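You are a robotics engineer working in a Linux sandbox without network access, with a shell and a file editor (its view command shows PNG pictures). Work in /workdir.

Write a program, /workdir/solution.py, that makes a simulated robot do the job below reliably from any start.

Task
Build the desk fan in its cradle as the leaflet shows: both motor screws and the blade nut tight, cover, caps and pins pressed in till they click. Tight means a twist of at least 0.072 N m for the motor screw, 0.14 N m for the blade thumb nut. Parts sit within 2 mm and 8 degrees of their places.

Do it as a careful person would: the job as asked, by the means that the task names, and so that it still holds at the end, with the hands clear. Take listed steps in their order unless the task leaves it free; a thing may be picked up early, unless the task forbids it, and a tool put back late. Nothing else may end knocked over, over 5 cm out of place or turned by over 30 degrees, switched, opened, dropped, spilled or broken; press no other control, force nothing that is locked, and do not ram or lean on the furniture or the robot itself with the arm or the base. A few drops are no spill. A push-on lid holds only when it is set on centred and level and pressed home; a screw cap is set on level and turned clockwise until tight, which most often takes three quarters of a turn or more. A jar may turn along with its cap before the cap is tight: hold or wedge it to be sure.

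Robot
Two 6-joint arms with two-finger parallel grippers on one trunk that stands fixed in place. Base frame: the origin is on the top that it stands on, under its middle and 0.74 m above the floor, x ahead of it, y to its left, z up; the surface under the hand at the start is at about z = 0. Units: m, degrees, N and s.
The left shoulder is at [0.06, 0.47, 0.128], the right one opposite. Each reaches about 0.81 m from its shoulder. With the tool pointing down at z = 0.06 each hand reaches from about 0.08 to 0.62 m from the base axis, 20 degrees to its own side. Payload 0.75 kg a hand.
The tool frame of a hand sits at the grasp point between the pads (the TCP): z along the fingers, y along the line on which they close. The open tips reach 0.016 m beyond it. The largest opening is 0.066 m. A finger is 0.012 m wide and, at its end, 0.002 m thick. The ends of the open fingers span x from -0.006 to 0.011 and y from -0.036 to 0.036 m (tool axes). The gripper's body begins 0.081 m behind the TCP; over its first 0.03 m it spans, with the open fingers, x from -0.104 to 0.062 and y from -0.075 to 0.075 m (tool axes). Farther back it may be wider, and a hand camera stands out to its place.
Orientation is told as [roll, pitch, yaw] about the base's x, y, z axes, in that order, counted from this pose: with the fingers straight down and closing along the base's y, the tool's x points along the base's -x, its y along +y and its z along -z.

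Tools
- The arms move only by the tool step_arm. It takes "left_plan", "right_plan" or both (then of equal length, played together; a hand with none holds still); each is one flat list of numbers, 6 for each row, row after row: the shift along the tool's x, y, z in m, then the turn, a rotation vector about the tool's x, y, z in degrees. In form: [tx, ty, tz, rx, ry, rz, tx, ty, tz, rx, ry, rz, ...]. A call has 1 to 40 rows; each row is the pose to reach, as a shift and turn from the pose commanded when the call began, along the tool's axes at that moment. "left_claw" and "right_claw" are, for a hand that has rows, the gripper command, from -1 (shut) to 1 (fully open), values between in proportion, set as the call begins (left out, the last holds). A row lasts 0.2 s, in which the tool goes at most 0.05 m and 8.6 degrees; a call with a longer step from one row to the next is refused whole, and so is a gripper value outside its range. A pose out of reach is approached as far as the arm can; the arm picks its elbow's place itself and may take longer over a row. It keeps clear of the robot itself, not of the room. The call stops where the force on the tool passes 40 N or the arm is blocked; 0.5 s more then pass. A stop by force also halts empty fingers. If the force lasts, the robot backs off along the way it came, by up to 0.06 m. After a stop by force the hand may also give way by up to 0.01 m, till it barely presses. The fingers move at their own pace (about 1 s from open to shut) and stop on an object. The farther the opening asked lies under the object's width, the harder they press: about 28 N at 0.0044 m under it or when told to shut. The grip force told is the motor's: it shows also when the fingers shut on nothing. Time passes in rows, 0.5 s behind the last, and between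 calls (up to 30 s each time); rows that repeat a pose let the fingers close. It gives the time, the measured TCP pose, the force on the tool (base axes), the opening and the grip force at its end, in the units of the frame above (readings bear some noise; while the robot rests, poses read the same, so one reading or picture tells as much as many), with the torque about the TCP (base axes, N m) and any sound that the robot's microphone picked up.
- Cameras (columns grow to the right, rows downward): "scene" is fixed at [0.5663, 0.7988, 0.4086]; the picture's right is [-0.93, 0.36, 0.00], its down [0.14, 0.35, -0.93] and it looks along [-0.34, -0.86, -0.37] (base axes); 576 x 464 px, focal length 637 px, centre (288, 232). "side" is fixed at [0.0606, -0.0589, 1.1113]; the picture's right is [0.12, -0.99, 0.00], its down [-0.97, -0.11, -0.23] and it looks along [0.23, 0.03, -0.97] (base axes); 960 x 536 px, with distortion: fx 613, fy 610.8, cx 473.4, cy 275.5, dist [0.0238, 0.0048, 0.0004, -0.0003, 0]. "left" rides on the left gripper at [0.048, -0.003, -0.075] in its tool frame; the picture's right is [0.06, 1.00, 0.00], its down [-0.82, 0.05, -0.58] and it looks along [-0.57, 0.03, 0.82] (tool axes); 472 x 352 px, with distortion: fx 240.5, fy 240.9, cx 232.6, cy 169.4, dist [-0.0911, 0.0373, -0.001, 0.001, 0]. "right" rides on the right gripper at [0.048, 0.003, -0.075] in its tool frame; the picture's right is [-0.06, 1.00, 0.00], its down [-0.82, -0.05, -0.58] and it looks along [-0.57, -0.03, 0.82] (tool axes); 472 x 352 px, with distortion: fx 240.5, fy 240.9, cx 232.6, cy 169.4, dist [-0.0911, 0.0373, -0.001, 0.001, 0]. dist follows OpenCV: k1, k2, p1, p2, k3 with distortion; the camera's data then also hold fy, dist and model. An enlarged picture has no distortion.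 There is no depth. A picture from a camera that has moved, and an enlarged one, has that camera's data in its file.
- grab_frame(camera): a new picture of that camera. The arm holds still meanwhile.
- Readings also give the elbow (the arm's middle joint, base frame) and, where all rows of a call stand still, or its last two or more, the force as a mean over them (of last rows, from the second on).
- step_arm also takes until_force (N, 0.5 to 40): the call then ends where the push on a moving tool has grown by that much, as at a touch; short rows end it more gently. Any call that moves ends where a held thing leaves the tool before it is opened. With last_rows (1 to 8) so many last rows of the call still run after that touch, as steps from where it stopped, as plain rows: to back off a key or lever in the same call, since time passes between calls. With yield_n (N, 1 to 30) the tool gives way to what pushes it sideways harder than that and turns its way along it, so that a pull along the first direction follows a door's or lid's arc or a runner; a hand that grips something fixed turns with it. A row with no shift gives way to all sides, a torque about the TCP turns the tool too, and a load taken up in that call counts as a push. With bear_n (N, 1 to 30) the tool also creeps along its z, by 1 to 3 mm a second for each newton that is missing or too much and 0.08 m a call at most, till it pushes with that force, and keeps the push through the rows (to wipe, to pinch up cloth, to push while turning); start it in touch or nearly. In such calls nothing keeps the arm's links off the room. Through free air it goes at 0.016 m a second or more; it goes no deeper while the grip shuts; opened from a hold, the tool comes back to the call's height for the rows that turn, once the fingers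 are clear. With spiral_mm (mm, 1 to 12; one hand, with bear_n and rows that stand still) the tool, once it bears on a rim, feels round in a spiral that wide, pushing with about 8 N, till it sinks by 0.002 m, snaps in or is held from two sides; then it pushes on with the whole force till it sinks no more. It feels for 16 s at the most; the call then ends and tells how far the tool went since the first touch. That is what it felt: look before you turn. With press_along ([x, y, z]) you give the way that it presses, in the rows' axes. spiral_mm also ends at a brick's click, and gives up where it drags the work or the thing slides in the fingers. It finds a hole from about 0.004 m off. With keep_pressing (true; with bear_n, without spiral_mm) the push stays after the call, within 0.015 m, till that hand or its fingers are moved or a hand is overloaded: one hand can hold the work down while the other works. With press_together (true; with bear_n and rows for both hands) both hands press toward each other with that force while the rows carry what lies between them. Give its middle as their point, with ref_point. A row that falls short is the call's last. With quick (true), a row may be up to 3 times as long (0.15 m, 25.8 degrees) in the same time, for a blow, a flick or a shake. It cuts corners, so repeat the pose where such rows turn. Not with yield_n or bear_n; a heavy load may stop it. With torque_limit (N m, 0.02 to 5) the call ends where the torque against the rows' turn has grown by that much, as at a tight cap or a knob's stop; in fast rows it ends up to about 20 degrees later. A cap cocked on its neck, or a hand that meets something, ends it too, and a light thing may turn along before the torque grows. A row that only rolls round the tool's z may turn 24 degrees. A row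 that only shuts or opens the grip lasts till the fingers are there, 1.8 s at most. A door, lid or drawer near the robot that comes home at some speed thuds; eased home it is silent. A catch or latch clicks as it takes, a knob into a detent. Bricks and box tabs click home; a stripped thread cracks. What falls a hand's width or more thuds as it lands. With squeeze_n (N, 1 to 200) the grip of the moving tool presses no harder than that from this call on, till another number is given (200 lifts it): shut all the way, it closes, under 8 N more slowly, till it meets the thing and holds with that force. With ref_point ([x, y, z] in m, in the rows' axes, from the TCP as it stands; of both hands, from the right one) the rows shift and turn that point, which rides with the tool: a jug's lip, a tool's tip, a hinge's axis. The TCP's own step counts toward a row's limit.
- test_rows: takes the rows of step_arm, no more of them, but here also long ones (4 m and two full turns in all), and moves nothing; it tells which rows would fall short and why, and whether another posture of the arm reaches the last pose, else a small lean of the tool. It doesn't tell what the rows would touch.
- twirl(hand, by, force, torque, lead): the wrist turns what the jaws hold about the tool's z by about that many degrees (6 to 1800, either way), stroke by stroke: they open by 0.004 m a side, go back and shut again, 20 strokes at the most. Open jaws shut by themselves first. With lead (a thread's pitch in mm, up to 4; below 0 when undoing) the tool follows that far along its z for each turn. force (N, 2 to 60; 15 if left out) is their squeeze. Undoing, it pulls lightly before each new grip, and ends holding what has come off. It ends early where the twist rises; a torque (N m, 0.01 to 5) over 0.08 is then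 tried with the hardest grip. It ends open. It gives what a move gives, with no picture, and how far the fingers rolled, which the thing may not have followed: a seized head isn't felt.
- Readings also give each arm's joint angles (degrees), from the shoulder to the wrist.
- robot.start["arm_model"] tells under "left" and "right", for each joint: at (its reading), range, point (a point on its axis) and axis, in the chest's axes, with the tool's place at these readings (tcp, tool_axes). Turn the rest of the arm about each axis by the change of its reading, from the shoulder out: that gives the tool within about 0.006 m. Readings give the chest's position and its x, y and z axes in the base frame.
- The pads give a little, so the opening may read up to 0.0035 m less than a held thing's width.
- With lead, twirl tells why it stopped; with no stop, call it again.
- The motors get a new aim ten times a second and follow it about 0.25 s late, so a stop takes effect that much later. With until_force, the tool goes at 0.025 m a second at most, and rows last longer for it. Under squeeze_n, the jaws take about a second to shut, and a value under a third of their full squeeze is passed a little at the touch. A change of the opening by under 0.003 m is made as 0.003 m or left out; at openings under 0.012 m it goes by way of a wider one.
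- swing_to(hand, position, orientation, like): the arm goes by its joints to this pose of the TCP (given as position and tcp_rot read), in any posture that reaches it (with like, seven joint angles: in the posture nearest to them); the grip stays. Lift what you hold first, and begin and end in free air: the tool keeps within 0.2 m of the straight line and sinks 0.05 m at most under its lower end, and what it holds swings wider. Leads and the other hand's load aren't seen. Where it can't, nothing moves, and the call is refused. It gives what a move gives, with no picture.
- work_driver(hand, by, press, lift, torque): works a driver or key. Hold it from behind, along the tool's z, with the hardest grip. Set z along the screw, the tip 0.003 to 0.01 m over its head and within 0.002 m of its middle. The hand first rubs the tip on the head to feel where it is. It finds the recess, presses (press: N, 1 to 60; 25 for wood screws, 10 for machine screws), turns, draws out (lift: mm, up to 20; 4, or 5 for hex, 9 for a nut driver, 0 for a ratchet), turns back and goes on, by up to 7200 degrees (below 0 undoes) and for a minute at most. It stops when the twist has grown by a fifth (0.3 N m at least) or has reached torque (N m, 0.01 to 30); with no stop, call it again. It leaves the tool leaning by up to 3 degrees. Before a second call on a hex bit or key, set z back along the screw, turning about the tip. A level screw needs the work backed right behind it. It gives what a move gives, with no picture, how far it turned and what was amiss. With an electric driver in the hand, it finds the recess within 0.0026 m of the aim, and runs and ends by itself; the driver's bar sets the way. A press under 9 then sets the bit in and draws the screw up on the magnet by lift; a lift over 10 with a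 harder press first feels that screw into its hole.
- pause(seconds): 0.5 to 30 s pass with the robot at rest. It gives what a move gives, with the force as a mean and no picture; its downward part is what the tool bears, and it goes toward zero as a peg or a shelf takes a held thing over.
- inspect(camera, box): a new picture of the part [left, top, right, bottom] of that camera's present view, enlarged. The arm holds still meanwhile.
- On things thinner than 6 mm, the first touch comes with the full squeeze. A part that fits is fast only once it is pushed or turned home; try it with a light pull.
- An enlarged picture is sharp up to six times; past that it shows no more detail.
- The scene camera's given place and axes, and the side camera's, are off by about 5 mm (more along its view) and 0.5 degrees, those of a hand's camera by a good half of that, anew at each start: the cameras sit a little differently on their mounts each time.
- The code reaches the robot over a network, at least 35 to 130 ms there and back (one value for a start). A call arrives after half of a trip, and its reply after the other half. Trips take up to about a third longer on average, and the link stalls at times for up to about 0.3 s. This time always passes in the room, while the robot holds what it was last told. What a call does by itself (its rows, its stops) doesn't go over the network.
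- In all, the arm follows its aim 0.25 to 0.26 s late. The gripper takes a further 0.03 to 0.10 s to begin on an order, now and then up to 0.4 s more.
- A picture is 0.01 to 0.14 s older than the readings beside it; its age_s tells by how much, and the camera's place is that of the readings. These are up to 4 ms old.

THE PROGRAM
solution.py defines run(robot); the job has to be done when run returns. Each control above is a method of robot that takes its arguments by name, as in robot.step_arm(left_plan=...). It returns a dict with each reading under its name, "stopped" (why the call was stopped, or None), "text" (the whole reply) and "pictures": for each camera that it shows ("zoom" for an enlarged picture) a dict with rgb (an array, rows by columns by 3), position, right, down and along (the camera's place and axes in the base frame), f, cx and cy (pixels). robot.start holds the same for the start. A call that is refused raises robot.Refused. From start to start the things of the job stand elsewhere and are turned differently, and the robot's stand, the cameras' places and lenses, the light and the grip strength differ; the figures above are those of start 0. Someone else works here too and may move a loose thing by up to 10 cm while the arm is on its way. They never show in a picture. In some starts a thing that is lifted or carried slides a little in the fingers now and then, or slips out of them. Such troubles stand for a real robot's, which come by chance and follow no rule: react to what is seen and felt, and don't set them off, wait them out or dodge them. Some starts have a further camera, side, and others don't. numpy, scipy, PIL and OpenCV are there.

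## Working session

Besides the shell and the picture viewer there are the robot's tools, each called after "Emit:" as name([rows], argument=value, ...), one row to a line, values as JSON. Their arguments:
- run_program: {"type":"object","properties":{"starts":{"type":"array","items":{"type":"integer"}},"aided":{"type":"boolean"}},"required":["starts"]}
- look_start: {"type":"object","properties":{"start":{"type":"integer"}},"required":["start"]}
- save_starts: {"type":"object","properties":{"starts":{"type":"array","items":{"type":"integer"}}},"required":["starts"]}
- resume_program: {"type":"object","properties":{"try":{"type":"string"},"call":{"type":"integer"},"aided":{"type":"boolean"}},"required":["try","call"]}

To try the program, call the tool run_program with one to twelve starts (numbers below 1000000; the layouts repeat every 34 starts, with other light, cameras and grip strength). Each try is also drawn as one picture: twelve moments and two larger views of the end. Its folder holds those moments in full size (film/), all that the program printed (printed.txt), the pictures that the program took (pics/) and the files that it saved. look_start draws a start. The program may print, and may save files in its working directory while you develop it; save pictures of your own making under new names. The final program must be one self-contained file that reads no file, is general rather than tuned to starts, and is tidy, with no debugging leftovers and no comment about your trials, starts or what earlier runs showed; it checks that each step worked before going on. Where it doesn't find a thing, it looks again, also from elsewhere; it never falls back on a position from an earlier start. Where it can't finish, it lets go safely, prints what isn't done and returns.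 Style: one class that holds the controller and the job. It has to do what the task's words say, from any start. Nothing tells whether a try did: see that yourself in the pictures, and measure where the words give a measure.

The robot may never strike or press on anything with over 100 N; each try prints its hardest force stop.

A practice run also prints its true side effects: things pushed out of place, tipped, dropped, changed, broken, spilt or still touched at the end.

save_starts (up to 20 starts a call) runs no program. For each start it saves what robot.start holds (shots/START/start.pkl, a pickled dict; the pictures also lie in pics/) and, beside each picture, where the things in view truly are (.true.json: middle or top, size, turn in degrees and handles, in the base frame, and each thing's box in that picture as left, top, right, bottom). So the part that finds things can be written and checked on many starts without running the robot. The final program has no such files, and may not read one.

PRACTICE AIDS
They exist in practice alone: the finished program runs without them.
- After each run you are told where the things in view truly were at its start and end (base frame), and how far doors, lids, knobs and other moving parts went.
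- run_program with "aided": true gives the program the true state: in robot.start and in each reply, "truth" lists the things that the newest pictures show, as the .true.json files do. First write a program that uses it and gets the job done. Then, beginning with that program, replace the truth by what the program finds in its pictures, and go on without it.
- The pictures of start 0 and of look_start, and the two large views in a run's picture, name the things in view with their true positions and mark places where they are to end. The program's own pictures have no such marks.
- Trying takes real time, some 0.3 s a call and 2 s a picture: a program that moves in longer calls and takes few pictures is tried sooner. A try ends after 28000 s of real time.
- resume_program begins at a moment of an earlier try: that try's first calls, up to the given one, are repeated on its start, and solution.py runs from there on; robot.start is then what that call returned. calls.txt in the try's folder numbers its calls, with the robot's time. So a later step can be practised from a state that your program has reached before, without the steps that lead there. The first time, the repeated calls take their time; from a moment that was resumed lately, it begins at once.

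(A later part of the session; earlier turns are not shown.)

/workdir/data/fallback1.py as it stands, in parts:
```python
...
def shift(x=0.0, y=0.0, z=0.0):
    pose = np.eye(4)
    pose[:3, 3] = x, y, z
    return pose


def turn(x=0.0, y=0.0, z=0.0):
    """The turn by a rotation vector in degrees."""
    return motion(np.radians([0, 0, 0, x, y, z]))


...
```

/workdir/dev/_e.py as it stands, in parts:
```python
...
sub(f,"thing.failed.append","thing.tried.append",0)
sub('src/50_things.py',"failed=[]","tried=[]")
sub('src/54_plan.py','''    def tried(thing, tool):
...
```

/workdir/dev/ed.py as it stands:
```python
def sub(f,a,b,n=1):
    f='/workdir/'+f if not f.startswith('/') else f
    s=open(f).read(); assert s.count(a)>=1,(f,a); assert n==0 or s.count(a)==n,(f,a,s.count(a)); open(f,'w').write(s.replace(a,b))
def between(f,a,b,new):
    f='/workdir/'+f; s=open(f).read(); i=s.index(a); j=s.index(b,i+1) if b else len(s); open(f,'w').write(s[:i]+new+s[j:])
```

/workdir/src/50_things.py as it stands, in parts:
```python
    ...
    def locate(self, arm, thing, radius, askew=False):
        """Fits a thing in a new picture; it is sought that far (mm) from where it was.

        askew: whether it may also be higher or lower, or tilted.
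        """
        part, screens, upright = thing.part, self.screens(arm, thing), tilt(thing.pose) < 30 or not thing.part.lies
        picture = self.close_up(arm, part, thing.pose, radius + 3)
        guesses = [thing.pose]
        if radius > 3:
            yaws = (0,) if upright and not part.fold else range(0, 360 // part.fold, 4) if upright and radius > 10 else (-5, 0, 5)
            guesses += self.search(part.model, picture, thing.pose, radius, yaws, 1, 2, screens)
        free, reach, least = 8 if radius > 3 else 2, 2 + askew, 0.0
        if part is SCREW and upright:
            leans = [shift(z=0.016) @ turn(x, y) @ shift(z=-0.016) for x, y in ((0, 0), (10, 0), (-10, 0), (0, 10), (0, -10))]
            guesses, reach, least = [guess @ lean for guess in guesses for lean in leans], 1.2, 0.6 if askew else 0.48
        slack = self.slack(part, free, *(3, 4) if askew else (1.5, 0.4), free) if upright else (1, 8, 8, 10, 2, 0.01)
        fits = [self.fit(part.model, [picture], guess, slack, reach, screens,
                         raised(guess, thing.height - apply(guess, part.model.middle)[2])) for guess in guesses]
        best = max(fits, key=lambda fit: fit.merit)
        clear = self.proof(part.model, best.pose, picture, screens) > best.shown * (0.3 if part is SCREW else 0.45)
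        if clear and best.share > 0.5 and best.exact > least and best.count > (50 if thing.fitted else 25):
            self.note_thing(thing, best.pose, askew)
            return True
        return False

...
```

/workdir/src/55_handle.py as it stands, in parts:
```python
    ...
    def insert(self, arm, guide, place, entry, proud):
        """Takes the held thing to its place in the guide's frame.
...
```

```bash
cd /workdir; cat src/40_look.py src/42_survey.py src/44_detect.py
```

```text
    # --------------------------------------------------------------- looking

    def picture(self, arm, points=None, margin=6.0, most=5.0):
        """An undistorted picture from a hand's camera, enlarged to the points with a margin (mm)."""
        size, lens = arm.size, arm.lens
        low, high = np.zeros(2), size
        if points is not None:
            seen = apply(inverse(self.tool(arm) @ arm.mount), points)
            depth = np.maximum(seen[:, 2:], 0.02)
            rays = np.clip(np.vstack([(seen[:, :2] + way * margin * MM) / depth for way in (1, -1)]), -1.2, 1.2)
            square = (rays ** 2).sum(1, keepdims=True)
            pixels = rays * (1 + lens["dist"][0] * square + lens["dist"][1] * square ** 2) * lens["f"]
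            pixels = np.clip(pixels + (lens["cx"], lens["cy"]), 0, size)
            span = size * np.clip((np.ptp(pixels, axis=0) / size).max(), 1 / most, 1)
            low = np.clip((pixels.min(0) + pixels.max(0) - span) / 2, 0, size - span)
            high = low + span
        return self.snap(arm, low, high)

    def snap(self, arm, low, high):
        shot = self.robot.inspect(camera=arm.name, box=np.r_[low, high].tolist())["pictures"]["zoom"]
        read = self.told_angles(arm, self.told_camera(shot) @ inverse(arm.told_mount))
        tool, mate = chain(arm.base, read + arm.zeros)[6], self.other(arm)
        image = shot["rgb"].astype(np.float32)
        return SimpleNamespace(image=cv2.GaussianBlur(image, (0, 0), 0.7), f=shot["f"], read=read, tool=tool,
                               centre=np.array([shot["cx"], shot["cy"]]) - 0.5, view=inverse(tool @ arm.mount),
                               hands=[(tool, arm.width), (self.tool(mate), mate.width)])

    def eye_pose(self, arm, target, distance, roll=0.0, slant=(0.0, 0.0), up=0.25):
        """The tool pose from which the camera sees the target, above the fingers, from that far.

        slant: the line of sight's lean (degrees) outward from the shoulder and to the left of that.
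        roll: the camera's turn about that line; at 0 the fingers are on the shoulder's side.
        """
        out = np.degrees(np.arctan2(*(np.array(target) - arm.base[:3, 3])[1::-1]))
        sight = shift(*target) @ turn(z=out) @ turn(slant[1], -slant[0]) @ turn(z=roll - 90) @ turn(x=180)
        return sight @ shift(z=-distance) @ turn(x=-np.degrees(np.arctan(up))) @ inverse(arm.mount)

    # ----------------------------------------------------------- calibration

    def match_readings(self):
        """Learns how the told places of the cameras go with the told tool poses."""
        steps = {arm.name: [] for arm in self.arms}
        for _ in range(4):
            self.note(self.robot.pause(seconds=1.5))
            for arm in self.arms:
                shot = self.robot.inspect(camera=arm.name, box=[0, 0, *arm.size.tolist()])["pictures"]["zoom"]
                steps[arm.name].append(step_of(inverse(self.told_pose(arm.name) @ arm.told_mount) @ self.told_camera(shot)))
        for arm in self.arms:
            arm.told_mount = arm.told_mount @ motion(np.mean(steps[arm.name][1:], 0))

    def recalibrate(self, arm):
        """Fits the arm's errors to all its sights of the cradle."""
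        reads = np.array([sight.read for sight in arm.sights])

        def misses(errors):
            base, zeros, mount = self.geometry(arm, errors)
            cameras = chain(base, reads + zeros)[:, 6] @ mount
            return np.array([sight.scale @ step_of(camera @ sight.cradle) for sight, camera in zip(arm.sights, cameras)])

        for number in range(6):
            miss = misses(arm.errors)
            trust = 1 / np.sqrt(1 + (miss ** 2).sum(1, keepdims=True) / (15 if number > 2 else np.inf))
            slopes = np.array([((misses(arm.errors + step) - miss) * trust).ravel() for step in np.eye(18) * 1e-6]).T / 1e-6
            rows = np.r_[slopes, np.diag(1 / DOUBT)]
            arm.errors = arm.errors - np.linalg.lstsq(rows, np.r_[(miss * trust).ravel(), arm.errors / DOUBT], rcond=None)[0]
        arm.base, arm.zeros, arm.mount = self.geometry(arm, arm.errors)
        self.note_stands()
        return (misses(arm.errors) ** 2).sum(1)

    def sight_cradle(self, arm):
        """Finds the cradle in a new picture and adds that to the arm's sights."""
        count = len(arm.sights)
        picture = self.picture(arm) if count < 2 else self.picture(arm, CRADLE.points, 25 if count < 4 else 8)
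        tries = [(12, 2, (0,))] * (count > 3) + [(40, 3, (-4, 0, 4))] * (count > 0) + [(110, 4.5, range(-8, 9, 4))]
        for radius, grain, yaws in tries:
            fits = []
            for guess in self.search(CRADLE, picture, shift(), radius, yaws, grain):
                for lean in [(0, 0)] + [(4, 0), (-4, 0), (0, 4), (0, -4)] * (radius > 20):
                    rough = self.fit(CRADLE, [picture], guess @ turn(*lean), (20, 20, 20, 5, 5, 5), 3 * grain)
                    fits.append(self.fit(CRADLE, [picture], rough.pose, (20, 20, 20, 5, 5, 5), 3))
            best = max(fits, key=lambda fit: fit.count, default=None)
            if best and best.share > 0.62 and best.count > 200:
                noise = 2 * np.linalg.inv(best.grip) + np.diag(np.array([0.25, 0.25, 0.25, 0.06, 0.06, 0.06]) * UNITS) ** 2
                arm.sights.append(SimpleNamespace(read=picture.read, cradle=picture.view @ best.pose,
                                                  scale=np.linalg.inv(np.linalg.cholesky(noise))))
                return self.recalibrate(arm)

    def calibrate(self, arm):
        """Looks at the cradle from many sides to learn where the arm and its camera truly are."""
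        views = [(0.36, 0, (10, 0)), (0.34, 60, (15, 0)), (0.34, -60, (15, 0)), (0.3, 0, (-5, 15)), (0.3, 180, (15, 0)),
                 (0.27, 110, (30, -15)), (0.27, -110, (30, 15)), (0.3, 0, (30, -20)), (0.25, 90, (0, 10)),
                 (0.25, -90, (0, -10)), (0.24, 150, (-5, -12)), (0.24, -150, (35, 12)), (0.26, 30, (20, 25)),
                 (0.26, -30, (-5, -22)), (0.3, 75, (35, 0)), (0.3, -75, (5, 20)), (0.33, 20, (0, 0))]
        for distance, roll, slant in views:
            for _ in range(40):
                goal = posture(arm.base, self.eye_pose(arm, (0.015, 0, 0), distance, roll, slant, 0.3))
                if goal is not None and self.room(arm, goal) > 0.03 and chain(arm.base, goal)[6, 2, 3] > 0.11:
                    self.travel(arm, goal, rest=2)
                    misses = self.sight_cradle(arm)
                    if misses is not None and (misses < 25).sum() >= 12:
                        return
                    break
                distance, roll = distance + self.random.normal(0.002, 0.01), roll + self.random.normal(0, 8)
                slant = slant + self.random.normal((1, 0), 3)
        if len(arm.sights) < 6:
            raise Trouble("the cradle wasn't found")


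    # ---------------------------------------------------------------- survey

    def go_and_see(self, arm, target, distance, floor, slant=(0, 0), scatter=14):
        """Takes the arm to a free posture in which its camera sees the target; tells whether there was one.

        floor: the least height of the tool. scatter: how far (degrees) the slant may stray.
        """
        self.park(self.other(arm))
        best = (np.inf, None)
        for attempt in range(260):
            if attempt > 90 and best[1] is not None:
                break
            away = self.random.normal(0, scatter * (0.4 + attempt / 130), 2)
            far = distance * self.random.uniform(0.92, 1.08 + attempt / 1000)
            pose = self.eye_pose(arm, target, far, self.random.uniform(-180, 180), away + slant)
            goal = posture(arm.base, pose)
            if goal is None or pose[2, 3] < floor or goal[2] < 30 * DEG:
                continue
            cost = norm(away) / 10 + np.abs(goal - self.angles(arm)).max() * 0.5
            if cost < best[0] and self.room(arm, goal, width=OPEN).min() > 0.022:
                sight = np.linspace(target, (pose @ arm.mount)[:3, 3], 12)[4:]
                if self.gaps(sight).min() > 0.012:
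                    best = (cost, goal)
        if best[1] is not None:
            self.travel(arm, best[1], rest=3)
            if arm.width < 0.05:
                self.set_claw(arm, OPEN)
        return best[1] is not None

    def nearer(self, point):
        """Both arms, the one nearer to the point first."""
        return sorted(self.arms, key=lambda arm: norm(arm.base[:2, 3] - point[:2]))

    def panorama(self, arm):
        """Four enlarged pictures of what lies beyond the fingers, joined into one."""
        tiles = [self.snap(arm, arm.size * corner, arm.size * np.add(corner, 0.35))
                 for corner in itertools.product((0.18, 0.47), (0.02, 0.31))]
        whole, size = SimpleNamespace(**vars(tiles[-1])), np.array(tiles[0].image.shape[1::-1])
        rays = np.array([(np.array([(0, 0), size]) - tile.centre) / tile.f for tile in tiles])
        low, high = np.sort(rays[:, 0], 0)[1], np.sort(rays[:, 1], 0)[-2]
        whole.centre, total = -low * whole.f, 0
        fade = np.outer(*(np.minimum(np.arange(n), np.arange(n)[::-1]) + 0.01 for n in size[::-1])).astype(np.float32)
        for tile in tiles:
            scale = whole.f / tile.f
            layers = np.dstack([tile.image * fade[..., None], fade])
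            total = total + cv2.warpAffine(layers, np.c_[np.eye(2) * scale, whole.centre - tile.centre * scale],
                                           ((high - low) * whole.f).astype(int))
        whole.image = np.round(total[..., :3] / np.maximum(total[..., 3:], 1e-6)).astype(np.uint8)
        return whole

    def note_leaflet(self, pictures):
        """Narrows the room kept for the leaflet to where it stands."""
        guesses = [guess for picture in pictures for guess in self.search(LEAFLET, picture, shift(0.195), 60, range(-12, 13), 4, 2)]
        fits = [self.fit(LEAFLET, pictures, guess, (30, 30, 1, 0.3, 0.3, 5), 8) for guess in guesses]
        best = max(fits, key=lambda fit: fit.count, default=None)
        if best and best.share > 0.7 and best.count > 60:
            self.blocks["leaflet"] = np.array([(*apply(best.pose, (0.1 + 0.006 * i, 0, 0))[:2] / MM, heading(best.pose),
                                                102 - 6 * i, 213, 0, 26 + 20.8 * i) for i in range(13)])

    def sweep(self, spots):
        """Overlapping pictures of the bench round the spots."""
        pictures = []
        for arm in self.arms:
            for x, y in spots:
                if (y > 0) == (arm is self.left) and self.go_and_see(arm, (x, y, 0), 0.29, 0.12):
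                    pictures.append(self.panorama(arm))
        return pictures

    # ------------------------------------------------------------- detecting

    @staticmethod
    def grain_of(image):
        """For each pixel how surely a sharp edge runs there, times the cosine and sine of twice its angle."""
        across, down = (cv2.Sobel(image, cv2.CV_32F, *order) / 4 for order in ((1, 0), (0, 1)))
        energy = (across ** 2 + down ** 2).mean(2) + 1e-6
        ridge = np.maximum(np.sqrt(energy) - cv2.GaussianBlur(np.sqrt(energy), (0, 0), 1.5), 0) ** 2
        sure = ridge / (ridge + 0.8 * np.median(energy) + 0.1 + 0.01 * energy) / energy
        return np.dstack([(across ** 2 - down ** 2).mean(2) * sure, 2 * (across * down).mean(2) * sure])

    def on_level(self, picture, z, columns):
        """A grid of the picture's pixels, and where their rays meet a level."""
        (height, width), camera = picture.image.shape[:2], inverse(picture.view)
        pixels = np.dstack(np.meshgrid(np.linspace(0, width, columns), np.linspace(0, height, columns * 3 // 4))).reshape(-1, 2)
        rays = np.c_[(pixels - picture.centre) / picture.f, np.ones(len(pixels))] @ camera[:3, :3].T
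        return pixels, camera[:3, 3] + rays * ((z - camera[2, 3]) / np.minimum(rays[:, 2], -0.3))[:, None]

    def difference(self, before, after):
        """How surely each pixel of a picture differs from an earlier one from the same place."""
        size, near = after.image.shape[1::-1], np.ones((5, 5), np.uint8)
        pixels, points = self.on_level(after, 0.03, 96)
        warp = cv2.findHomography(self.project(before, points)[0], pixels)[0]
        old = cv2.warpPerspective(before.image, warp, size, borderMode=cv2.BORDER_REPLICATE)
        old, new = (np.log(cv2.GaussianBlur(np.float32(image), (0, 0), 0.8) + 25) for image in (old, after.image))
        gain = np.median(new - old)
        old += cv2.GaussianBlur(np.clip(new - old, gain - 0.25, gain + 0.25), (0, 0), 12)
        apart = np.max([np.maximum(a - cv2.dilate(b, near), cv2.erode(b, near) - a) for a, b in ((old, new), (new, old))], (0, 3))
        hidden = np.pad(self.behind_fingers(after, points).reshape(72, 96)[1:-1, 1:-1], 1, constant_values=True)
        hidden = cv2.resize(cv2.dilate(hidden.astype(np.uint8), near[:3, :3]), size)
        return np.where(hidden, 0.04, np.clip((apart - 0.02) / 0.05, 0, 1)).astype(np.float32)

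    def chart(self, pictures, z, cell):
        """The pictures' edges as seen from straight above on a level, each place from its best picture."""
        origin = np.array([AREA[0][0], AREA[1][0], z]) * MM
        size, flags = (np.ptp(AREA, axis=1) / cell).astype(int), cv2.INTER_LINEAR | cv2.WARP_INVERSE_MAP
        chart, best = np.zeros((*size[::-1], 2), np.float32), np.zeros(size[::-1], np.float32)
        for picture in pictures:
            (height, width), camera = picture.image.shape[:2], inverse(picture.view)
            pixels, points = self.on_level(picture, origin[2], 48)
            free = np.pad(~self.behind_fingers(picture, points).reshape(36, 48)[1:-1, 1:-1], 1).astype(np.uint8)
            inward = np.clip(cv2.distanceTransform(free, cv2.DIST_L2, 3) - 1, 0, 9)
            worth = (inward * unit(points - camera[:3, 3])[:, 2].reshape(36, 48) ** 4).astype(np.float32)
            cells = (points - origin)[:, :2] / (cell * MM)
            low, high = np.clip([cells.min(0), cells.max(0)], 0, size).astype(int)
            if (high - low).min() > 20:
                warp = cv2.findHomography(cells[free.ravel() > 0] - low, pixels[free.ravel() > 0])[0]
                fine = max(int(round(cell * MM * picture.f / camera[2, 3] * 0.7)), 1)
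                finer = np.array([[1, 0, (1 - fine) / 2], [0, 1, (1 - fine) / 2], [0, 0, fine]])
                level = cv2.warpPerspective(np.float32(picture.image), warp @ finer, (high - low) * fine, flags=flags,
                                            borderMode=cv2.BORDER_REPLICATE)
                edges = cv2.resize(self.grain_of(level), high - low, interpolation=cv2.INTER_AREA) * fine
                worth = cv2.warpPerspective(cv2.resize(worth, (width, height)), warp, high - low, flags=flags)
                box = np.s_[low[1]:high[1], low[0]:high[0]]
                better = worth > best[box]
                chart[box][better], best[box][better] = edges[better], worth[better]
        return chart, origin

    def spot(self, part, rest, pictures, count, floor=0):
        """The poses on a floor of that height (mm) at which the part's edges match the pictures best.

        rest: its pose at the bench's origin.
        """
        fold = 1 if 30 < tilt(rest) < 150 else part.fold
        above = SimpleNamespace(view=inverse(shift(z=2) @ DOWN), f=2000, centre=np.array([500, 500]), hands=[],
                                image=np.empty((1000, 1000, 0)))
        points, tangents, _ = self.edges(part.model, rest, above)
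        points, tangents = apply(rest, points) / MM, tangents @ rest[:3, :3].T
        near = np.abs(points[:, 2] - part.level) < 6.5
        points, angles = points[near, :2], np.arctan2(tangents[near, 1], tangents[near, 0])
        reach = norm(points).max()
        cell = 0.8 if reach < 22 else 1.5
        chart, origin = self.chart(pictures, floor + part.level, cell)
        half = int(reach / cell) + 2
        yaws = np.linspace(0, 360 / fold, int(2 * np.pi * reach / fold / (2.4 * cell)), endpoint=False) if fold else [0]
        best, turns = np.full(chart.shape[:2], -np.inf, np.float32), np.zeros(chart.shape[:2])
        chart = cv2.copyMakeBorder(cv2.GaussianBlur(chart, (0, 0), 1.0), half, half, half, half, cv2.BORDER_CONSTANT)
        for yaw in yaws:
            at = np.round(points @ turn(z=yaw)[:2, :2].T / cell).astype(int) + half
            twice = 2 * (angles + yaw * DEG)
            template = np.zeros((2 * half + 1, 2 * half + 1, 2), np.float32)
            np.add.at(template, (at[:, 1], at[:, 0]), -np.c_[np.cos(twice), np.sin(twice)])
            score = cv2.matchTemplate(chart, template, cv2.TM_CCORR) / len(points)
            turns[score > best], best = yaw, np.maximum(best, score)
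        return [spot @ rest for spot in self.peaks(best, turns, origin, cell, count, floor)]

    def spot_lying(self, part, pictures, count, floor):
        """The poses at which a part may lie flat: where both its ends and both sides of its head and its shank show."""
        cell, rest, pad = 0.8, lie(part, *part.lies[0]), 40
        chart, origin = self.chart(pictures, floor + part.level, cell)
        chart, middle = np.pad(chart, ((pad, pad), (pad, pad), (0, 0))), part.model.middle[2]
        sides = [np.linspace((a[2] - middle, side * r), (b[2] - middle, side * r), int(norm(b - a) / (1.6 * MM)) + 3)[1:-1]
                 for a, b, r, _, _ in part.model.tubes[:2] for side in (1, -1)]
        ends = []
        for z, inward in ((part.model.points[:, 2].min(), MM), (part.model.points[:, 2].max(), -MM)):
            r = 0.7 * norm(part.model.points[part.model.points[:, 2] == z, :2]).max()
            ends.append(np.linspace((z + inward - middle, -r), (z + inward - middle, r), 4))
        height, width = np.subtract(chart.shape[:2], 2 * pad)
        best, turns = np.zeros((height, width), np.float32), np.zeros((height, width))
        for yaw in range(0, 360, 10):
            across, score = chart @ np.float32([np.cos(2 * yaw * DEG), np.sin(2 * yaw * DEG)]), 1
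            along, across = (cv2.GaussianBlur(np.clip(way * across, 0, 0.3), (0, 0), 0.9) for way in (-1, 1))
            for edges, strokes in ((along, sides), (cv2.dilate(across, np.ones((5, 5), np.uint8)), ends)):
                for stroke in strokes:
                    cells = np.round(stroke @ turn(z=yaw)[:2, :2].T / (cell * MM)).astype(int) + pad
                    score = score * (sum(edges[y:y + height, x:x + width] for x, y in cells) / len(cells) + 0.005)
            turns[score > best], best = yaw, np.maximum(best, score)
        return [spot @ rest for spot in self.peaks(best ** (1 / 6), turns, origin, cell, count, floor)]

    def peaks(self, score, turns, origin, cell, count, floor):
        """The places and turns of the highest scores on a chart, leaving out those inside tall things or in the air."""
        rows, columns = np.nonzero((score >= cv2.dilate(score, np.ones((15, 15), np.uint8))) & (score > 0.01))
        spots = np.c_[origin[:2] + np.c_[columns, rows] * cell * MM, np.full(len(rows), floor * MM)]
        free = (self.gaps(spots + (0, 0, 12.5 * MM)) > 0) & ((self.gaps(spots) < 9 * MM) | (floor == 0))
        order = np.argsort(-score[rows, columns] * free)[:min(count, free.sum())]
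        return [lying(*spots[i, :2], turns[rows[i], columns[i]], floor * MM) for i in order]

    def views_of(self, point, pictures, least=8 * MM):
        """The pictures that show the point with that much room round it, the best first."""
        rooms = []
        for picture in pictures:
            pixel, depth = self.project(picture, point)
            room = np.r_[pixel, picture.image.shape[1::-1] - pixel].min() * depth / picture.f
            if room > least and depth > 0.05:
                rooms.append((room - 0.1 * self.behind_fingers(picture, point + RING).mean(), picture))
        return [picture for _, picture in sorted(rooms, key=lambda item: -item[0])]

    def detect(self, part, pictures, least=0.42):
        """The pose of the part on the bench that the pictures bear out best, or None."""
        best, others = (least, None), np.vstack([self.blocks[thing.name] for thing in self.things if thing.name in self.blocks])
        poses = [pose for pose in self.spot(part, shift(), pictures, 30) if self.gaps(pose[:3, 3], blocks=others) > 0]
        for rank, pose in enumerate(poses):
            views = self.views_of(apply(pose, part.model.middle), pictures, 0.02 - part.radius)[:4]
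            for guess in [pose, pose @ turn(z=180)][:1 + (part.fold == 1)] if views else ():
                fits = []
                for picture in views:
                    fits.append(self.fit(part.model, [picture], guess, self.slack(part, 8, 1, 0.3, 8), 4))
                    if fits[0].share < 0.3:
                        break
                merit = sum(fit.count for fit in fits) / (sum(fit.shown for fit in fits) + 12) - 0.08 * (rank > 0)
                if merit > best[0]:
                    best = (merit, max(fits, key=lambda fit: fit.count).pose)
        return best[1]

    def floors(self, spots, radius):
        """The heights (mm) of what may bear a part that near to the spots, the widest first."""
        side = np.arange(-radius, radius, radius / 9)
        grid = np.array([(x + a, y + b, 0) for x, y in spots for a in side for b in side if np.hypot(a, b) < radius])
        tops = {0, *(top for blocks in self.blocks.values() for top in np.round(blocks[:, 6]) if top < 80)}
        bare = {top: (np.abs(np.minimum(self.gaps(grid + (0, 0, (top + 2) * MM)) / MM, top + 2) - 2) < 0.6).sum() for top in tops}
        floors = []
        for top in sorted(tops, key=bare.get, reverse=True):
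            if bare[top] > 3 and all(abs(top - floor) > 9 for floor in floors):
                floors.append(top)
        return floors or [0]

    def suspects(self, part, pictures, floor):
        """The places on a floor where a part may be, the likeliest first."""
        if not part.lies:
            poses = self.spot(part, shift(), pictures, 1 if floor else 2, floor)
            poses = poses if floor else [self.detect(part, pictures), *poses]
            return [apply(pose, part.model.middle) for pose in poses if pose is not None]
        axis, (height, lean) = np.linspace((0, 0, 0.1), (0, 0, 1.9), 6) * part.model.middle, part.lies[-1]
        poses = [pose for pose in self.spot_lying(part, pictures, 30, floor)
                 if self.gaps(apply(pose, axis) * (1, 1, 0) + (0, 0, (floor + 12.5) * MM)).min() > -MM]
        poses = poses[:2 if floor else len(pictures) // 2 + 5]
        if lean == 180:
            poses += self.spot(part, lie(part, height, lean), pictures, 1 if floor else len(pictures) // 4 + 2, floor)
        return [apply(pose, part.model.middle) for pose in poses]
```

```bash
cd /workdir/dev; python3 - <<'E'
from ed import *
sub('src/50_things.py','''            leans = [shift(z=0.016) @ turn(x, y) @ shift(z=-0.016) for x, y in ((0, 0), (10, 0), (-10, 0), (0, 10), (0, -10))]
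''','''            leans = ((0, 0), (10, 0), (-10, 0), (0, 10), (0, -10))[:5 if askew else 1]
            leans = [shift(z=0.016) @ turn(x, y) @ shift(z=-0.016) for x, y in leans]
''')
E
cd ..; cat > solution.py <<'E'
import sys; sys.path.insert(0,'/workdir/dev'); from run import *; import run as R
@guarded
def run(robot):
    job(robot,limit=10)
E
df -h /workdir | tail -1
```

```text
/dev/vda        252G   11G   72G  13% /
```

Emit:
run_program(starts=[69,70,71,72,73,75,76], aided=true)

```text
start 69: the program ran to its end; ended at 1806 s after 1226 calls; force stops 0; side effects: none; picture: runs/081_start69/film.png
truly, at the start (base frame, m): desk fan housing middle [0.197, 0.221, 0.024], turned -19.0 degrees; eared motor middle [0.348, 0.182, 0.023], turned -71.0 degrees; fan rotor middle [0.57, -0.429, 0.005], turned 65.0 degrees; battery pack middle [0.546, 0.35, 0.009], turned 100.0 degrees; speed board middle [0.336, -0.227, 0.014], turned -30.0 degrees; front guard middle [0.209, -0.287, 0.014], turned -11.0 degrees; motor screw middle [0.45, 0.015, 0.03], turned 0.0 degrees; push pin middle [0.477, -0.142, 0.008], turned 115.0 degrees; push pin middle [0.188, -0.044, 0.005], turned 44.0 degrees; push pin middle [0.416, -0.031, 0.005], turned -124.0 degrees; push pin middle [0.384, -0.469, 0.005], turned 9.0 degrees; blade thumb nut middle [0.481, 0.251, 0.007], turned -35.0 degrees; battery cover middle [0.238, -0.506, 0.01], turned 38.0 degrees; speed wheel cap middle [0.475, -0.211, 0.007], turned -153.0 degrees; hub cap middle [0.411, -0.257, 0.005], turned -68.0 degrees; electric cross screwdriver middle [0.312, 0.379, 0.159], turned 0.0 degrees
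truly, at the end (base frame, m): desk fan housing middle [0.317, -0.044, 0.032], turned 0.0 degrees; eared motor middle [0.317, -0.016, 0.034], turned 179.0 degrees; fan rotor middle [0.318, -0.017, 0.043], turned 141.0 degrees; battery pack middle [0.289, -0.118, 0.055], turned -180.0 degrees; front guard middle [0.317, -0.015, 0.063], turned -90.0 degrees; motor screw middle [0.291, -0.015, 0.028], turned 73.0 degrees; push pin middle [0.375, 0.043, 0.06], turned 16.0 degrees; push pin middle [0.259, 0.043, 0.06], turned 131.0 degrees; push pin middle [0.376, -0.073, 0.06], turned -95.0 degrees; push pin middle [0.26, -0.073, 0.06], turned 94.0 degrees; blade thumb nut middle [0.317, -0.016, 0.055], turned 29.0 degrees; battery cover middle [0.318, -0.115, 0.059], turned 0.0 degrees; speed wheel cap middle [0.355, -0.116, 0.075], turned -95.0 degrees; hub cap middle [0.317, -0.015, 0.077], turned -28.0 degrees; electric cross screwdriver middle [0.314, 0.383, 0.159], turned 0.0 degrees; way bar (green end pushed in: it drives in; red: o middle [0.314, 0.376, 0.109], slid to 0.005 (shut -0.005, open 0.005)
truly, parts that move: way bar (green end pushed in: it drives in; red: o slides from -5 (shut) to 5 (open) mm: 5 at the start, 5 to 5 on the way, 5 at the end; electric cross screwdriver shaft turns from 0 (shut) to 360 (open) degrees: 0 at the start, -5386.8 to 0 on the way, -5386.8 at the end
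081_start69 last ck ['hub:1225']

start 70: the program ran to its end; ended at 2059 s after 1349 calls; force stops 1, the hardest at 40 N; side effects: none; picture: runs/081_start70/film.png
truly, at the start (base frame, m): desk fan housing middle [0.214, 0.204, 0.024], turned 5.0 degrees; eared motor middle [0.487, 0.27, 0.023], turned -60.0 degrees; fan rotor middle [0.464, -0.356, 0.005], turned -3.0 degrees; battery pack middle [0.351, 0.125, 0.009], turned -19.0 degrees; speed board middle [0.402, -0.189, 0.014], turned -28.0 degrees; front guard middle [0.164, -0.274, 0.014], turned 139.0 degrees; motor screw middle [0.45, 0.055, 0.03], turned 0.0 degrees; motor screw middle [0.45, 0.015, 0.03], turned 0.0 degrees; push pin middle [0.465, 0.121, 0.005], turned 151.0 degrees; push pin middle [0.468, -0.167, 0.008], turned -153.0 degrees; push pin middle [0.463, 0.157, 0.005], turned -88.0 degrees; push pin middle [0.41, -0.243, 0.005], turned 22.0 degrees; blade thumb nut middle [0.384, 0.202, 0.007], turned -156.0 degrees; battery cover middle [0.314, -0.458, 0.01], turned -84.0 degrees; speed wheel cap middle [0.203, -0.527, 0.007], turned 68.0 degrees; hub cap middle [0.564, -0.352, 0.005], turned 19.0 degrees
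truly, at the end (base frame, m): desk fan housing middle [0.318, -0.045, 0.032], turned 0.0 degrees; eared motor middle [0.318, -0.016, 0.034], turned 178.0 degrees; fan rotor middle [0.319, -0.014, 0.043], turned -116.0 degrees; battery pack middle [0.289, -0.115, 0.055], turned 0.0 degrees; speed board middle [0.356, -0.116, 0.064], turned 180.0 degrees; front guard middle [0.318, -0.016, 0.063], turned -90.0 degrees; motor screw middle [0.344, -0.016, 0.028], turned 94.0 degrees; motor screw middle [0.292, -0.016, 0.028], turned 53.0 degrees; push pin middle [0.376, 0.042, 0.06], turned -29.0 degrees; push pin middle [0.259, -0.074, 0.06], turned 121.0 degrees; push pin middle [0.26, 0.042, 0.06], turned -76.0 degrees; push pin middle [0.375, -0.074, 0.06], turned -130.0 degrees; blade thumb nut middle [0.318, -0.016, 0.055], turned -91.0 degrees; battery cover middle [0.317, -0.115, 0.059], turned 0.0 degrees; speed wheel cap middle [0.356, -0.116, 0.075], turned -92.0 degrees; hub cap middle [0.318, -0.016, 0.077], turned -60.0 degrees
979 s: the rotor isn't where it was
1896 s: stopped in row 3 (right hand): the force on the tool passed its limit at 40 N (the readings are from after the stop); the commanded pose is now the measured one
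081_start70 last ck ['hub:1348']

start 71: the program ran to its end; ended at 1984 s after 1317 calls; force stops 0; side effects: none; picture: runs/081_start71/film.png
truly, at the start (base frame, m): desk fan housing middle [0.245, 0.151, 0.024], turned -88.0 degrees; eared motor middle [0.226, 0.296, 0.023], turned 30.0 degrees; fan rotor middle [0.548, -0.392, 0.005], turned 161.0 degrees; battery pack middle [0.511, 0.302, 0.009], turned 44.0 degrees; speed board middle [0.093, -0.159, 0.014], turned 66.0 degrees; front guard middle [0.26, -0.266, 0.014], turned 1.0 degrees; motor screw middle [0.4, 0.055, 0.03], turned 0.0 degrees; motor screw middle [0.4, 0.015, 0.03], turned 0.0 degrees; push pin middle [0.373, -0.24, 0.005], turned 40.0 degrees; push pin middle [0.343, -0.169, 0.005], turned -103.0 degrees; push pin middle [0.291, 0.016, 0.013], turned -44.0 degrees; push pin middle [0.465, -0.358, 0.005], turned -68.0 degrees; blade thumb nut middle [0.416, 0.192, 0.007], turned -46.0 degrees; battery cover middle [0.267, -0.4, 0.01], turned 0.0 degrees; speed wheel cap middle [0.264, -0.484, 0.007], turned -7.0 degrees; hub cap middle [0.391, -0.377, 0.005], turned 110.0 degrees
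truly, at the end (base frame, m): desk fan housing middle [0.267, -0.044, 0.032], turned 0.0 degrees; eared motor middle [0.267, -0.015, 0.034], turned -1.0 degrees; fan rotor middle [0.269, -0.016, 0.043], turned 151.0 degrees; battery pack middle [0.238, -0.117, 0.055], turned -180.0 degrees; speed board middle [0.305, -0.116, 0.064], turned 0.0 degrees; front guard middle [0.267, -0.015, 0.063], turned 180.0 degrees; motor screw middle [0.293, -0.015, 0.028], turned -150.0 degrees; motor screw middle [0.241, -0.015, 0.028], turned 48.0 degrees; push pin middle [0.209, -0.073, 0.06], turned -139.0 degrees; push pin middle [0.209, 0.043, 0.06], turned 141.0 degrees; push pin middle [0.325, 0.043, 0.06], turned -70.0 degrees; push pin middle [0.325, -0.073, 0.06], turned -88.0 degrees; blade thumb nut middle [0.267, -0.015, 0.055], turned 12.0 degrees; battery cover middle [0.267, -0.115, 0.059], turned 0.0 degrees; speed wheel cap middle [0.305, -0.116, 0.075], turned 178.0 degrees; hub cap middle [0.267, -0.015, 0.077], turned -143.0 degrees
1029 s: the battery isn't where it was
1447 s: stopped in row 7 (right hand): the held thing left the tool; the commanded pose is now the measured one
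081_start71 last ck ['hub:1316']

start 72: the program ran to its end; ended at 1774 s after 1204 calls; force stops 0; side effects: none; picture: runs/081_start72/film.png
truly, at the start (base frame, m): desk fan housing middle [0.256, 0.249, 0.024], turned 52.0 degrees; eared motor middle [0.213, 0.005, 0.023], turned 113.0 degrees; fan rotor middle [0.503, -0.311, 0.005], turned 28.0 degrees; battery pack middle [0.432, 0.3, 0.009], turned 33.0 degrees; speed board middle [0.114, -0.357, 0.014], turned 12.0 degrees; front guard middle [0.32, -0.301, 0.014], turned -87.0 degrees; motor screw middle [0.45, 0.105, 0.03], turned 0.0 degrees; motor screw middle [0.45, 0.065, 0.03], turned 0.0 degrees; push pin middle [0.387, -0.18, 0.005], turned -43.0 degrees; push pin middle [0.313, -0.06, 0.013], turned 67.0 degrees; push pin middle [0.213, -0.162, 0.005], turned -69.0 degrees; push pin middle [0.466, 0.214, 0.005], turned 54.0 degrees; blade thumb nut middle [0.428, 0.187, 0.007], turned 115.0 degrees; battery cover middle [0.5, -0.484, 0.01], turned -109.0 degrees; speed wheel cap middle [0.311, -0.473, 0.007], turned 66.0 degrees; hub cap middle [0.214, -0.469, 0.005], turned 53.0 degrees
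truly, at the end (base frame, m): desk fan housing middle [0.317, 0.005, 0.032], turned 0.0 degrees; eared motor middle [0.317, 0.033, 0.034], turned 180.0 degrees; fan rotor middle [0.316, 0.033, 0.043], turned 21.0 degrees; battery pack middle [0.288, -0.067, 0.055], turned 0.0 degrees; speed board middle [0.355, -0.067, 0.064], turned -179.0 degrees; front guard middle [0.317, 0.033, 0.063], turned 90.0 degrees; motor screw middle [0.291, 0.034, 0.028], turned 31.0 degrees; motor screw middle [0.343, 0.034, 0.028], turned 52.0 degrees; push pin middle [0.375, -0.024, 0.06], turned -178.0 degrees; push pin middle [0.259, -0.024, 0.06], turned -166.0 degrees; push pin middle [0.259, 0.092, 0.06], turned 131.0 degrees; push pin middle [0.375, 0.092, 0.06], turned -141.0 degrees; blade thumb nut middle [0.317, 0.033, 0.055], turned -166.0 degrees; battery cover middle [0.318, -0.066, 0.059], turned 0.0 degrees; speed wheel cap middle [0.355, -0.067, 0.075], turned 48.0 degrees; hub cap middle [0.317, 0.033, 0.077], turned 4.0 degrees
081_start72 last ck ['hub:1203']

start 73: the program ran to its end; ended at 2778 s after 1705 calls; force stops 0; side effects: df guard is still touched; df pin is still touched; picture: runs/081_start73/film.png
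truly, at the start (base frame, m): desk fan housing middle [0.185, 0.204, 0.024], turned 61.0 degrees; eared motor middle [0.203, -0.015, 0.023], turned 95.0 degrees; fan rotor middle [0.533, -0.358, 0.005], turned 110.0 degrees; battery pack middle [0.549, 0.274, 0.009], turned 50.0 degrees; speed board middle [0.397, -0.226, 0.014], turned -54.0 degrees; front guard middle [0.136, -0.197, 0.014], turned -141.0 degrees; motor screw middle [0.45, 0.055, 0.03], turned 0.0 degrees; motor screw middle [0.45, 0.015, 0.03], turned 0.0 degrees; push pin middle [0.272, -0.04, 0.013], turned -72.0 degrees; push pin middle [0.318, -0.262, 0.005], turned -94.0 degrees; push pin middle [0.453, -0.278, 0.005], turned 177.0 degrees; push pin middle [0.327, -0.295, 0.005], turned -84.0 degrees; blade thumb nut middle [0.446, 0.133, 0.007], turned 83.0 degrees; battery cover middle [0.208, -0.532, 0.01], turned -120.0 degrees; speed wheel cap middle [0.359, -0.491, 0.007], turned -148.0 degrees; hub cap middle [0.348, -0.405, 0.005], turned -113.0 degrees
truly, at the end (base frame, m): desk fan housing middle [0.315, -0.045, 0.04], turned 0.0 degrees; eared motor middle [0.314, -0.016, 0.042], turned -1.0 degrees; fan rotor middle [0.314, -0.017, 0.051], turned 168.0 degrees; battery pack middle [0.283, -0.118, 0.06], turned 1.0 degrees; speed board middle [0.348, -0.118, 0.076], turned -180.0 degrees; front guard middle [0.311, -0.016, 0.071], turned -180.0 degrees; motor screw middle [0.341, -0.016, 0.039], turned -151.0 degrees; motor screw middle [0.289, -0.016, 0.033], turned 168.0 degrees; push pin middle [0.147, 0.046, 0.005], turned 156.0 degrees; push pin middle [0.39, 0.025, 0.065], turned 168.0 degrees; push pin middle [0.254, -0.074, 0.061], turned 112.0 degrees; push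 pin middle [0.369, -0.074, 0.075], turned 161.0 degrees; blade thumb nut middle [0.311, -0.016, 0.063], turned 119.0 degrees; battery cover middle [0.311, -0.116, 0.066], turned 0.0 degrees; speed wheel cap middle [0.347, -0.118, 0.087], turned -66.0 degrees; hub cap middle [0.348, -0.405, 0.005], turned -113.0 degrees
879 s: the motor screw isn't where it was
1510 s: something holds the right arm back
1841 s: something holds the right arm back
1885 s: something holds the right arm back
1956 s: something holds the right arm back
2047 s: something holds the right arm back
2394 s: something holds the right arm back
2493 s: something holds the right arm back
2586 s: something holds the right arm back
2683 s: something holds the right arm back
2778 s: something holds the right arm back
ABORT
081_start73 last ck ['guard:1131']

start 75: the program ran to its end; ended at 1960 s after 1396 calls; force stops 0; side effects: none; picture: runs/081_start75/film.png
truly, at the start (base frame, m): desk fan housing middle [0.123, 0.182, 0.024], turned 119.0 degrees; eared motor middle [0.558, 0.288, 0.023], turned 123.0 degrees; fan rotor middle [0.535, -0.413, 0.005], turned -104.0 degrees; battery pack middle [0.388, 0.213, 0.009], turned -7.0 degrees; speed board middle [0.366, -0.286, 0.014], turned 156.0 degrees; front guard middle [0.197, -0.253, 0.014], turned 180.0 degrees; motor screw middle [0.45, 0.055, 0.03], turned 0.0 degrees; motor screw middle [0.45, 0.015, 0.03], turned 0.0 degrees; push pin middle [0.334, 0.169, 0.005], turned -44.0 degrees; push pin middle [0.5, -0.32, 0.005], turned 48.0 degrees; push pin middle [0.405, 0.155, 0.005], turned 95.0 degrees; push pin middle [0.403, -0.385, 0.016], turned -125.0 degrees; blade thumb nut middle [0.32, 0.252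, 0.007], turned -161.0 degrees; battery cover middle [0.265, -0.422, 0.01], turned 147.0 degrees; speed wheel cap middle [0.319, -0.542, 0.007], turned 106.0 degrees; hub cap middle [0.407, -0.385, 0.005], turned -126.0 degrees
truly, at the end (base frame, m): desk fan housing middle [0.317, -0.045, 0.032], turned 0.0 degrees; eared motor middle [0.317, -0.016, 0.034], turned -1.0 degrees; fan rotor middle [0.315, -0.017, 0.043], turned 30.0 degrees; battery pack middle [0.288, -0.117, 0.055], turned 180.0 degrees; speed board middle [0.355, -0.117, 0.064], turned -180.0 degrees; front guard middle [0.317, -0.017, 0.063], turned -180.0 degrees; motor screw middle [0.343, -0.016, 0.028], turned -148.0 degrees; motor screw middle [0.291, -0.016, 0.028], turned 172.0 degrees; push pin middle [0.259, 0.042, 0.06], turned 105.0 degrees; push pin middle [0.375, -0.074, 0.06], turned -118.0 degrees; push pin middle [0.375, 0.042, 0.06], turned -6.0 degrees; push pin middle [0.259, -0.074, 0.06], turned -172.0 degrees; blade thumb nut middle [0.317, -0.016, 0.055], turned -88.0 degrees; battery cover middle [0.317, -0.116, 0.059], turned 0.0 degrees; speed wheel cap middle [0.355, -0.117, 0.075], turned 46.0 degrees; hub cap middle [0.317, -0.017, 0.077], turned -127.0 degrees
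881 s: the blade nut isn't where it was
081_start75 last ck ['hub:1395']

start 76: the program ran to its end; ended at 726 s after 323 calls; force stops 1, the hardest at 40 N; side effects: none; picture: runs/081_start76/film.png
truly, at the start (base frame, m): desk fan housing middle [0.235, 0.213, 0.024], turned -25.0 degrees; eared motor middle [0.422, 0.21, 0.023], turned -159.0 degrees; fan rotor middle [0.501, -0.493, 0.005], turned -25.0 degrees; battery pack middle [0.553, 0.31, 0.009], turned 102.0 degrees; speed board middle [0.39, -0.3, 0.014], turned 48.0 degrees; front guard middle [0.154, -0.231, 0.014], turned -39.0 degrees; motor screw middle [0.45, 0.055, 0.03], turned 0.0 degrees; motor screw middle [0.45, 0.015, 0.03], turned 0.0 degrees; push pin middle [0.437, 0.307, 0.005], turned 142.0 degrees; push pin middle [0.532, -0.294, 0.005], turned -130.0 degrees; push pin middle [0.462, -0.03, 0.011], turned 175.0 degrees; push pin middle [0.355, -0.042, 0.013], turned -121.0 degrees; blade thumb nut middle [0.499, 0.273, 0.007], turned -91.0 degrees; battery cover middle [0.265, -0.386, 0.01], turned -1.0 degrees; speed wheel cap middle [0.243, -0.453, 0.007], turned -9.0 degrees; hub cap middle [0.322, -0.232, 0.005], turned -62.0 degrees
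truly, at the end (base frame, m): desk fan housing middle [0.235, 0.213, 0.024], turned -25.0 degrees; eared motor middle [0.422, 0.21, 0.023], turned -159.0 degrees; fan rotor middle [0.501, -0.493, 0.005], turned -25.0 degrees; battery pack middle [0.553, 0.31, 0.009], turned 102.0 degrees; speed board middle [0.39, -0.3, 0.014], turned 48.0 degrees; front guard middle [0.154, -0.231, 0.014], turned -39.0 degrees; motor screw middle [0.45, 0.055, 0.03], turned 0.0 degrees; motor screw middle [0.45, 0.015, 0.03], turned 0.0 degrees; push pin middle [0.437, 0.307, 0.005], turned 142.0 degrees; push pin middle [0.532, -0.294, 0.005], turned -130.0 degrees; push pin middle [0.462, -0.03, 0.011], turned 175.0 degrees; push pin middle [0.177, -0.001, 0.005], turned -89.0 degrees; blade thumb nut middle [0.499, 0.273, 0.007], turned -91.0 degrees; battery cover middle [0.265, -0.386, 0.01], turned -1.0 degrees; speed wheel cap middle [0.243, -0.453, 0.007], turned -9.0 degrees; hub cap middle [0.322, -0.232, 0.005], turned -62.0 degrees
460 s: the fingers can't get at the push pin
483 s: the fingers can't get at the push pin
507 s: the fingers can't get at the push pin
583 s: stopped in row 11 (left hand): the force on the tool passed its limit at 40 N (the readings are from after the stop); the commanded pose is now the measured one
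600 s: the fingers can't get at the push pin
623 s: the fingers can't get at the push pin
623 s: the fingers can't get at the push pin
623 s: the fingers can't get at the push pin
652 s: the fingers can't get at the push pin
678 s: the fingers can't get at the push pin
703 s: the fingers can't get at the push pin
726 s: the fingers can't get at the push pin
ABORT
081_start76 last ck ['survey:221']
```

```bash
cd /workdir; dev/lq 081_start73 400 | cut -c1-200 | sed -n '/===== battery cover/,$p' | head -90
```

```text
[870 1486s 1011r] ===== battery cover
[874 1496s 1015r] >> pick battery cover 3 right  lean 20 at [-108.37 -486.83    0.44]
[882 1507s 1019r] TEXT right hand out of reach, approached as far as the arm can: row 2 (row 2: the arm would meet the robot's bod
[883 1508s 1019r] TEXT right hand out of reach, approached as far as the arm can: row 1 (row 1: the arm would meet the robot's bod
[884 1509s 1020r] TEXT right hand out of reach, approached as far as the arm can: row 1 (row 1: the arm would meet the robot's bod
[885 1510s 1020r] TEXT right hand out of reach, approached as far as the arm can: row 1 (row 1: the arm would meet the robot's bod
[885 1510s 1020r] TROUBLE something holds the right arm back
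[885 1510s 1020r] >> recover
[889 1515s 1021r] >> find battery cover 3
[894 1523s 1026r] >> pick battery cover 3 right  lean 30 at [-108.23 -487.3     0.36]
[911 1545s 1034r] >> insert battery cover [  0.4  -71.08  49.25   0.08  -0.07   0.03]
[926 1570s 1048r] lower 2.9 off [-2.02  0.7   2.94  0.09  0.39 -0.08] xy [-2.02  0.7 ]
[940 1584s 1056r] settle 1.11
[943 1589s 1059r] lower 2.9 off [-2.47 -0.17  2.9  -0.01  0.53 -0.16] xy [-2.47 -0.18]
[954 1602s 1067r] lower 4.5 off [-2.42 -0.49  4.54  0.18  0.26 -0.11] xy [-2.42 -0.5 ]
[963 1612s 1074r] lower 2.8 off [-2.26 -0.8   2.79  0.02  0.46  0.13] xy [-2.26 -0.81]
[978 1629s 1083r] lower 4.3 off [-1.02 -1.72  4.27  0.04  0.52 -0.39] xy [-1.03 -1.73]
[986 1638s 1089r] lower 4.2 off [-1.81 -0.74  4.21 -0.05  0.42 -0.02] xy [-1.81 -0.74]
[996 1650s 1096r] lower 2.7 off [-2.06 -0.21  2.68  0.13  0.48 -0.18] xy [-2.07 -0.22]
[1006 1662s 1102r] lower 7.3 off [-2.15  0.05  7.29  0.3  -0.12  0.2 ] xy [-2.15  0.04]
[1021 1679s 1111r] lower 0.1 off [-2.43 -0.73  0.08  0.09  0.75 -0.24] xy [-2.43 -0.73]
[1036 1701s 1120r] press [2.2, 2.0, 2.0, 1.9, 0.9, 0.9, 0.9]
[1038 1704s 1121r] thumb battery cover 3 True
[1039 1705s 1121r] ===== speed wheel cap
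[1039 1705s 1122r] >> pick speed wheel cap 10 right  lean 0 at [  44.59 -445.91   -0.22]
[1065 1733s 1133r] >> insert speed wheel cap [ 38.38 -72.59  69.79   0.02  -0.11  80.03]
[1082 1754s 1144r] settle 1.32
[1084 1757s 1145r] lower -1.0 off [-0.02  0.23 -1.05 -0.11 -0.12 -0.19] xy [-0.22  0.02]
[1094 1773s 1152r] press [1.2, 0.1, 0.2, 0.1]
[1096 1776s 1154r] thumb speed wheel cap 10 True
[1097 1777s 1154r] ===== front guard
[1100 1780s 1156r] >> pick front guard 2 right  lean 0 at [-181.16 -152.7    -0.24]
[1114 1797s 1162r] >> insert front guard [-0.58 28.17 49.23  0.07 -0.21  0.07]
[1125 1815s 1173r] lower -0.2 off [ 0.08  0.28 -0.22 -0.17 -0.09 -0.2 ] xy [0.08 0.28]
[1130 1819s 1177r] locate housing 1 False share 0.00 ex 0.00 n 0 moved [0.  0.  0.2 0.  0.  0. ] ERR [ 0.5 -0.8 -0.3]
[1131 1821s 1177r] ===== push pins
[1131 1821s 1178r] >> pick push pin 13 right  lean 40 at [  26.02 -249.03    2.22]
[1150 1841s 1186r] TROUBLE something holds the right arm back
[1150 1841s 1186r] >> recover
[1154 1847s 1187r] >> find push pin 13
[1159 1856s 1195r] examine [  11. -251.] [0] (12,) like 0.82 -> push pin [  10.44 -250.79    5.  ] tilt 80 yaw -174 ERR [ 0.4 -0.8
[1159 1856s 1195r] >> pick push pin 13 right  lean 40 at [  26.12 -249.17    2.22]
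[1178 1885s 1205r] TROUBLE something holds the right arm back
[1178 1885s 1205r] >> recover
[1182 1891s 1207r] >> find push pin 13
[1187 1903s 1215r] examine [  10. -250.] [0] (12,) like 0.82 -> push pin [  10.41 -250.69    5.  ] tilt 80 yaw -174 ERR [ 0.4 -0.7
[1187 1903s 1216r] >> pick push pin 13 right  lean 20 at [  26.08 -249.05    2.22]
[1211 1936s 1227r] >> insert push pin [ 57.67 -29.97  53.38   0.21  -0.13 -79.93]
[1220 1956s 1240r] TROUBLE something holds the right arm back
[1220 1956s 1240r] >> recover
[1227 1976s 1250r] lower 0.5 off [ 1.4  -2.22  3.64  0.11  0.88  0.37] xy [-3.6  -2.62]
[1230 1980s 1251r] >> find push pin 13
[1235 1989s 1259r] examine [  12. -252.] [0] (12,) like 0.80 -> push pin [   8.39 -254.97    5.  ] tilt 80 yaw -173 ERR [ 0.4  0. 
[1235 1989s 1260r] >> pick push pin 13 right  lean 20 at [  24.04 -253.14    2.22]
[1260 2025s 1272r] settle 1.61
[1263 2028s 1273r] >> insert push pin [ 57.67 -29.97  53.38   0.17  -0.16 -59.93]
[1272 2047s 1286r] TROUBLE something holds the right arm back
[1272 2047s 1286r] >> recover
[1279 2066s 1295r] lower 1.4 off [ 0.9  -0.31  4.62  0.09  0.61  0.16] xy [-4.4  -0.97]
[1282 2070s 1296r] >> find push pin 13
[1287 2079s 1303r] examine [  10. -253.] [0] (12,) like 0.82 -> push pin [   2.59 -256.21    5.  ] tilt 80 yaw -169 ERR [ 0.6 -0.2
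[1287 2079s 1304r] >> set_aside push pin 13
[1287 2079s 1305r] >> pick push pin 13 right rough lean 0 at [  18.06 -253.21    2.22]
[1315 2126s 1321r] lower -0.3 off [ 0.66 -2.11 -6.82 -0.41 -0.53  0.16] xy [ 6.9  -1.95]
[1318 2130s 1323r] >> find push pin 13
[1323 2143s 1331r] examine [-139.   30.] [0] (12,) like 0.79 -> push pin [-132.08   28.27    5.  ] tilt 80 yaw -179 ERR [-0.1  0.3
[1323 2143s 1332r] >> pick push pin 13 right  lean 20 at [-116.33   28.49    2.22]
[1352 2184s 1346r] >> insert push pin [ 57.67 -29.97  53.38   0.21  -0.13 -79.93]
[1369 2214s 1365r] lower 5.5 off [ 1.31  0.32  5.52  0.34 -0.37  0.27] xy [ 0.52 -1.24]
[1384 2235s 1375r] settle 1.53
[1392 2246s 1389r] press [0.8, -0.1, -0.6, -0.8, -0.8, -6.6, -7.5, -7.7]
[1394 2249s 1391r] thumb push pin 13 True
[1394 2249s 1391r] >> pick push pin 14 right  lean 0 at [ 136.47 -248.79    2.22]
[1420 2278s 1402r] >> insert push pin [ -58.73  -30.11   52.95    0.32    0.04 -159.93]
[1435 2309s 1427r] lower 0.8 off [ 0.99  0.09  0.81 -0.46 -0.1  -0.03] xy [-0.9  -0.42]
[1453 2336s 1441r] press [2.5, 0.2, -0.3, -4.3, -7.5, -7.6, -7.6]
[1455 2339s 1443r] thumb push pin 14 True
[1455 2339s 1443r] >> pick push pin 15 right  lean 40 at [  16.73 -217.36    2.22]
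[1481 2366s 1452r] settle 1.25
[1487 2372s 1455r] >> insert push pin [ 57.54  86.43  53.52   0.17  -0.16 -59.93]
[1496 2394s 1472r] TROUBLE something holds the right arm back
[1496 2394s 1472r] >> recover
[1503 2413s 1482r] lower 0.3 off [-0.37 -6.3   4.03 -1.02  0.85 -0.15] xy [-4.39 -6.06]
[1506 2417s 1483r] >> find push pin 15
[1511 2430s 1491r] examine [  -0. -217.] [0] (12,) like 0.78 -> push pin [  -4.34 -224.85    5.  ] tilt 80 yaw 176 ERR [0.7 0.2 0.
[1511 2430s 1492r] >> pick push pin 15 right  lean 40 at [  11.38 -225.92    2.22]
[1539 2469s 1503r] settle 2.90
[1542 2472s 1505r] >> insert push pin [ 57.54  86.43  53.52   0.17  -0.16 -59.93]
[1551 2493s 1523r] TROUBLE something holds the right arm back
[1551 2493s 1523r] >> recover
```

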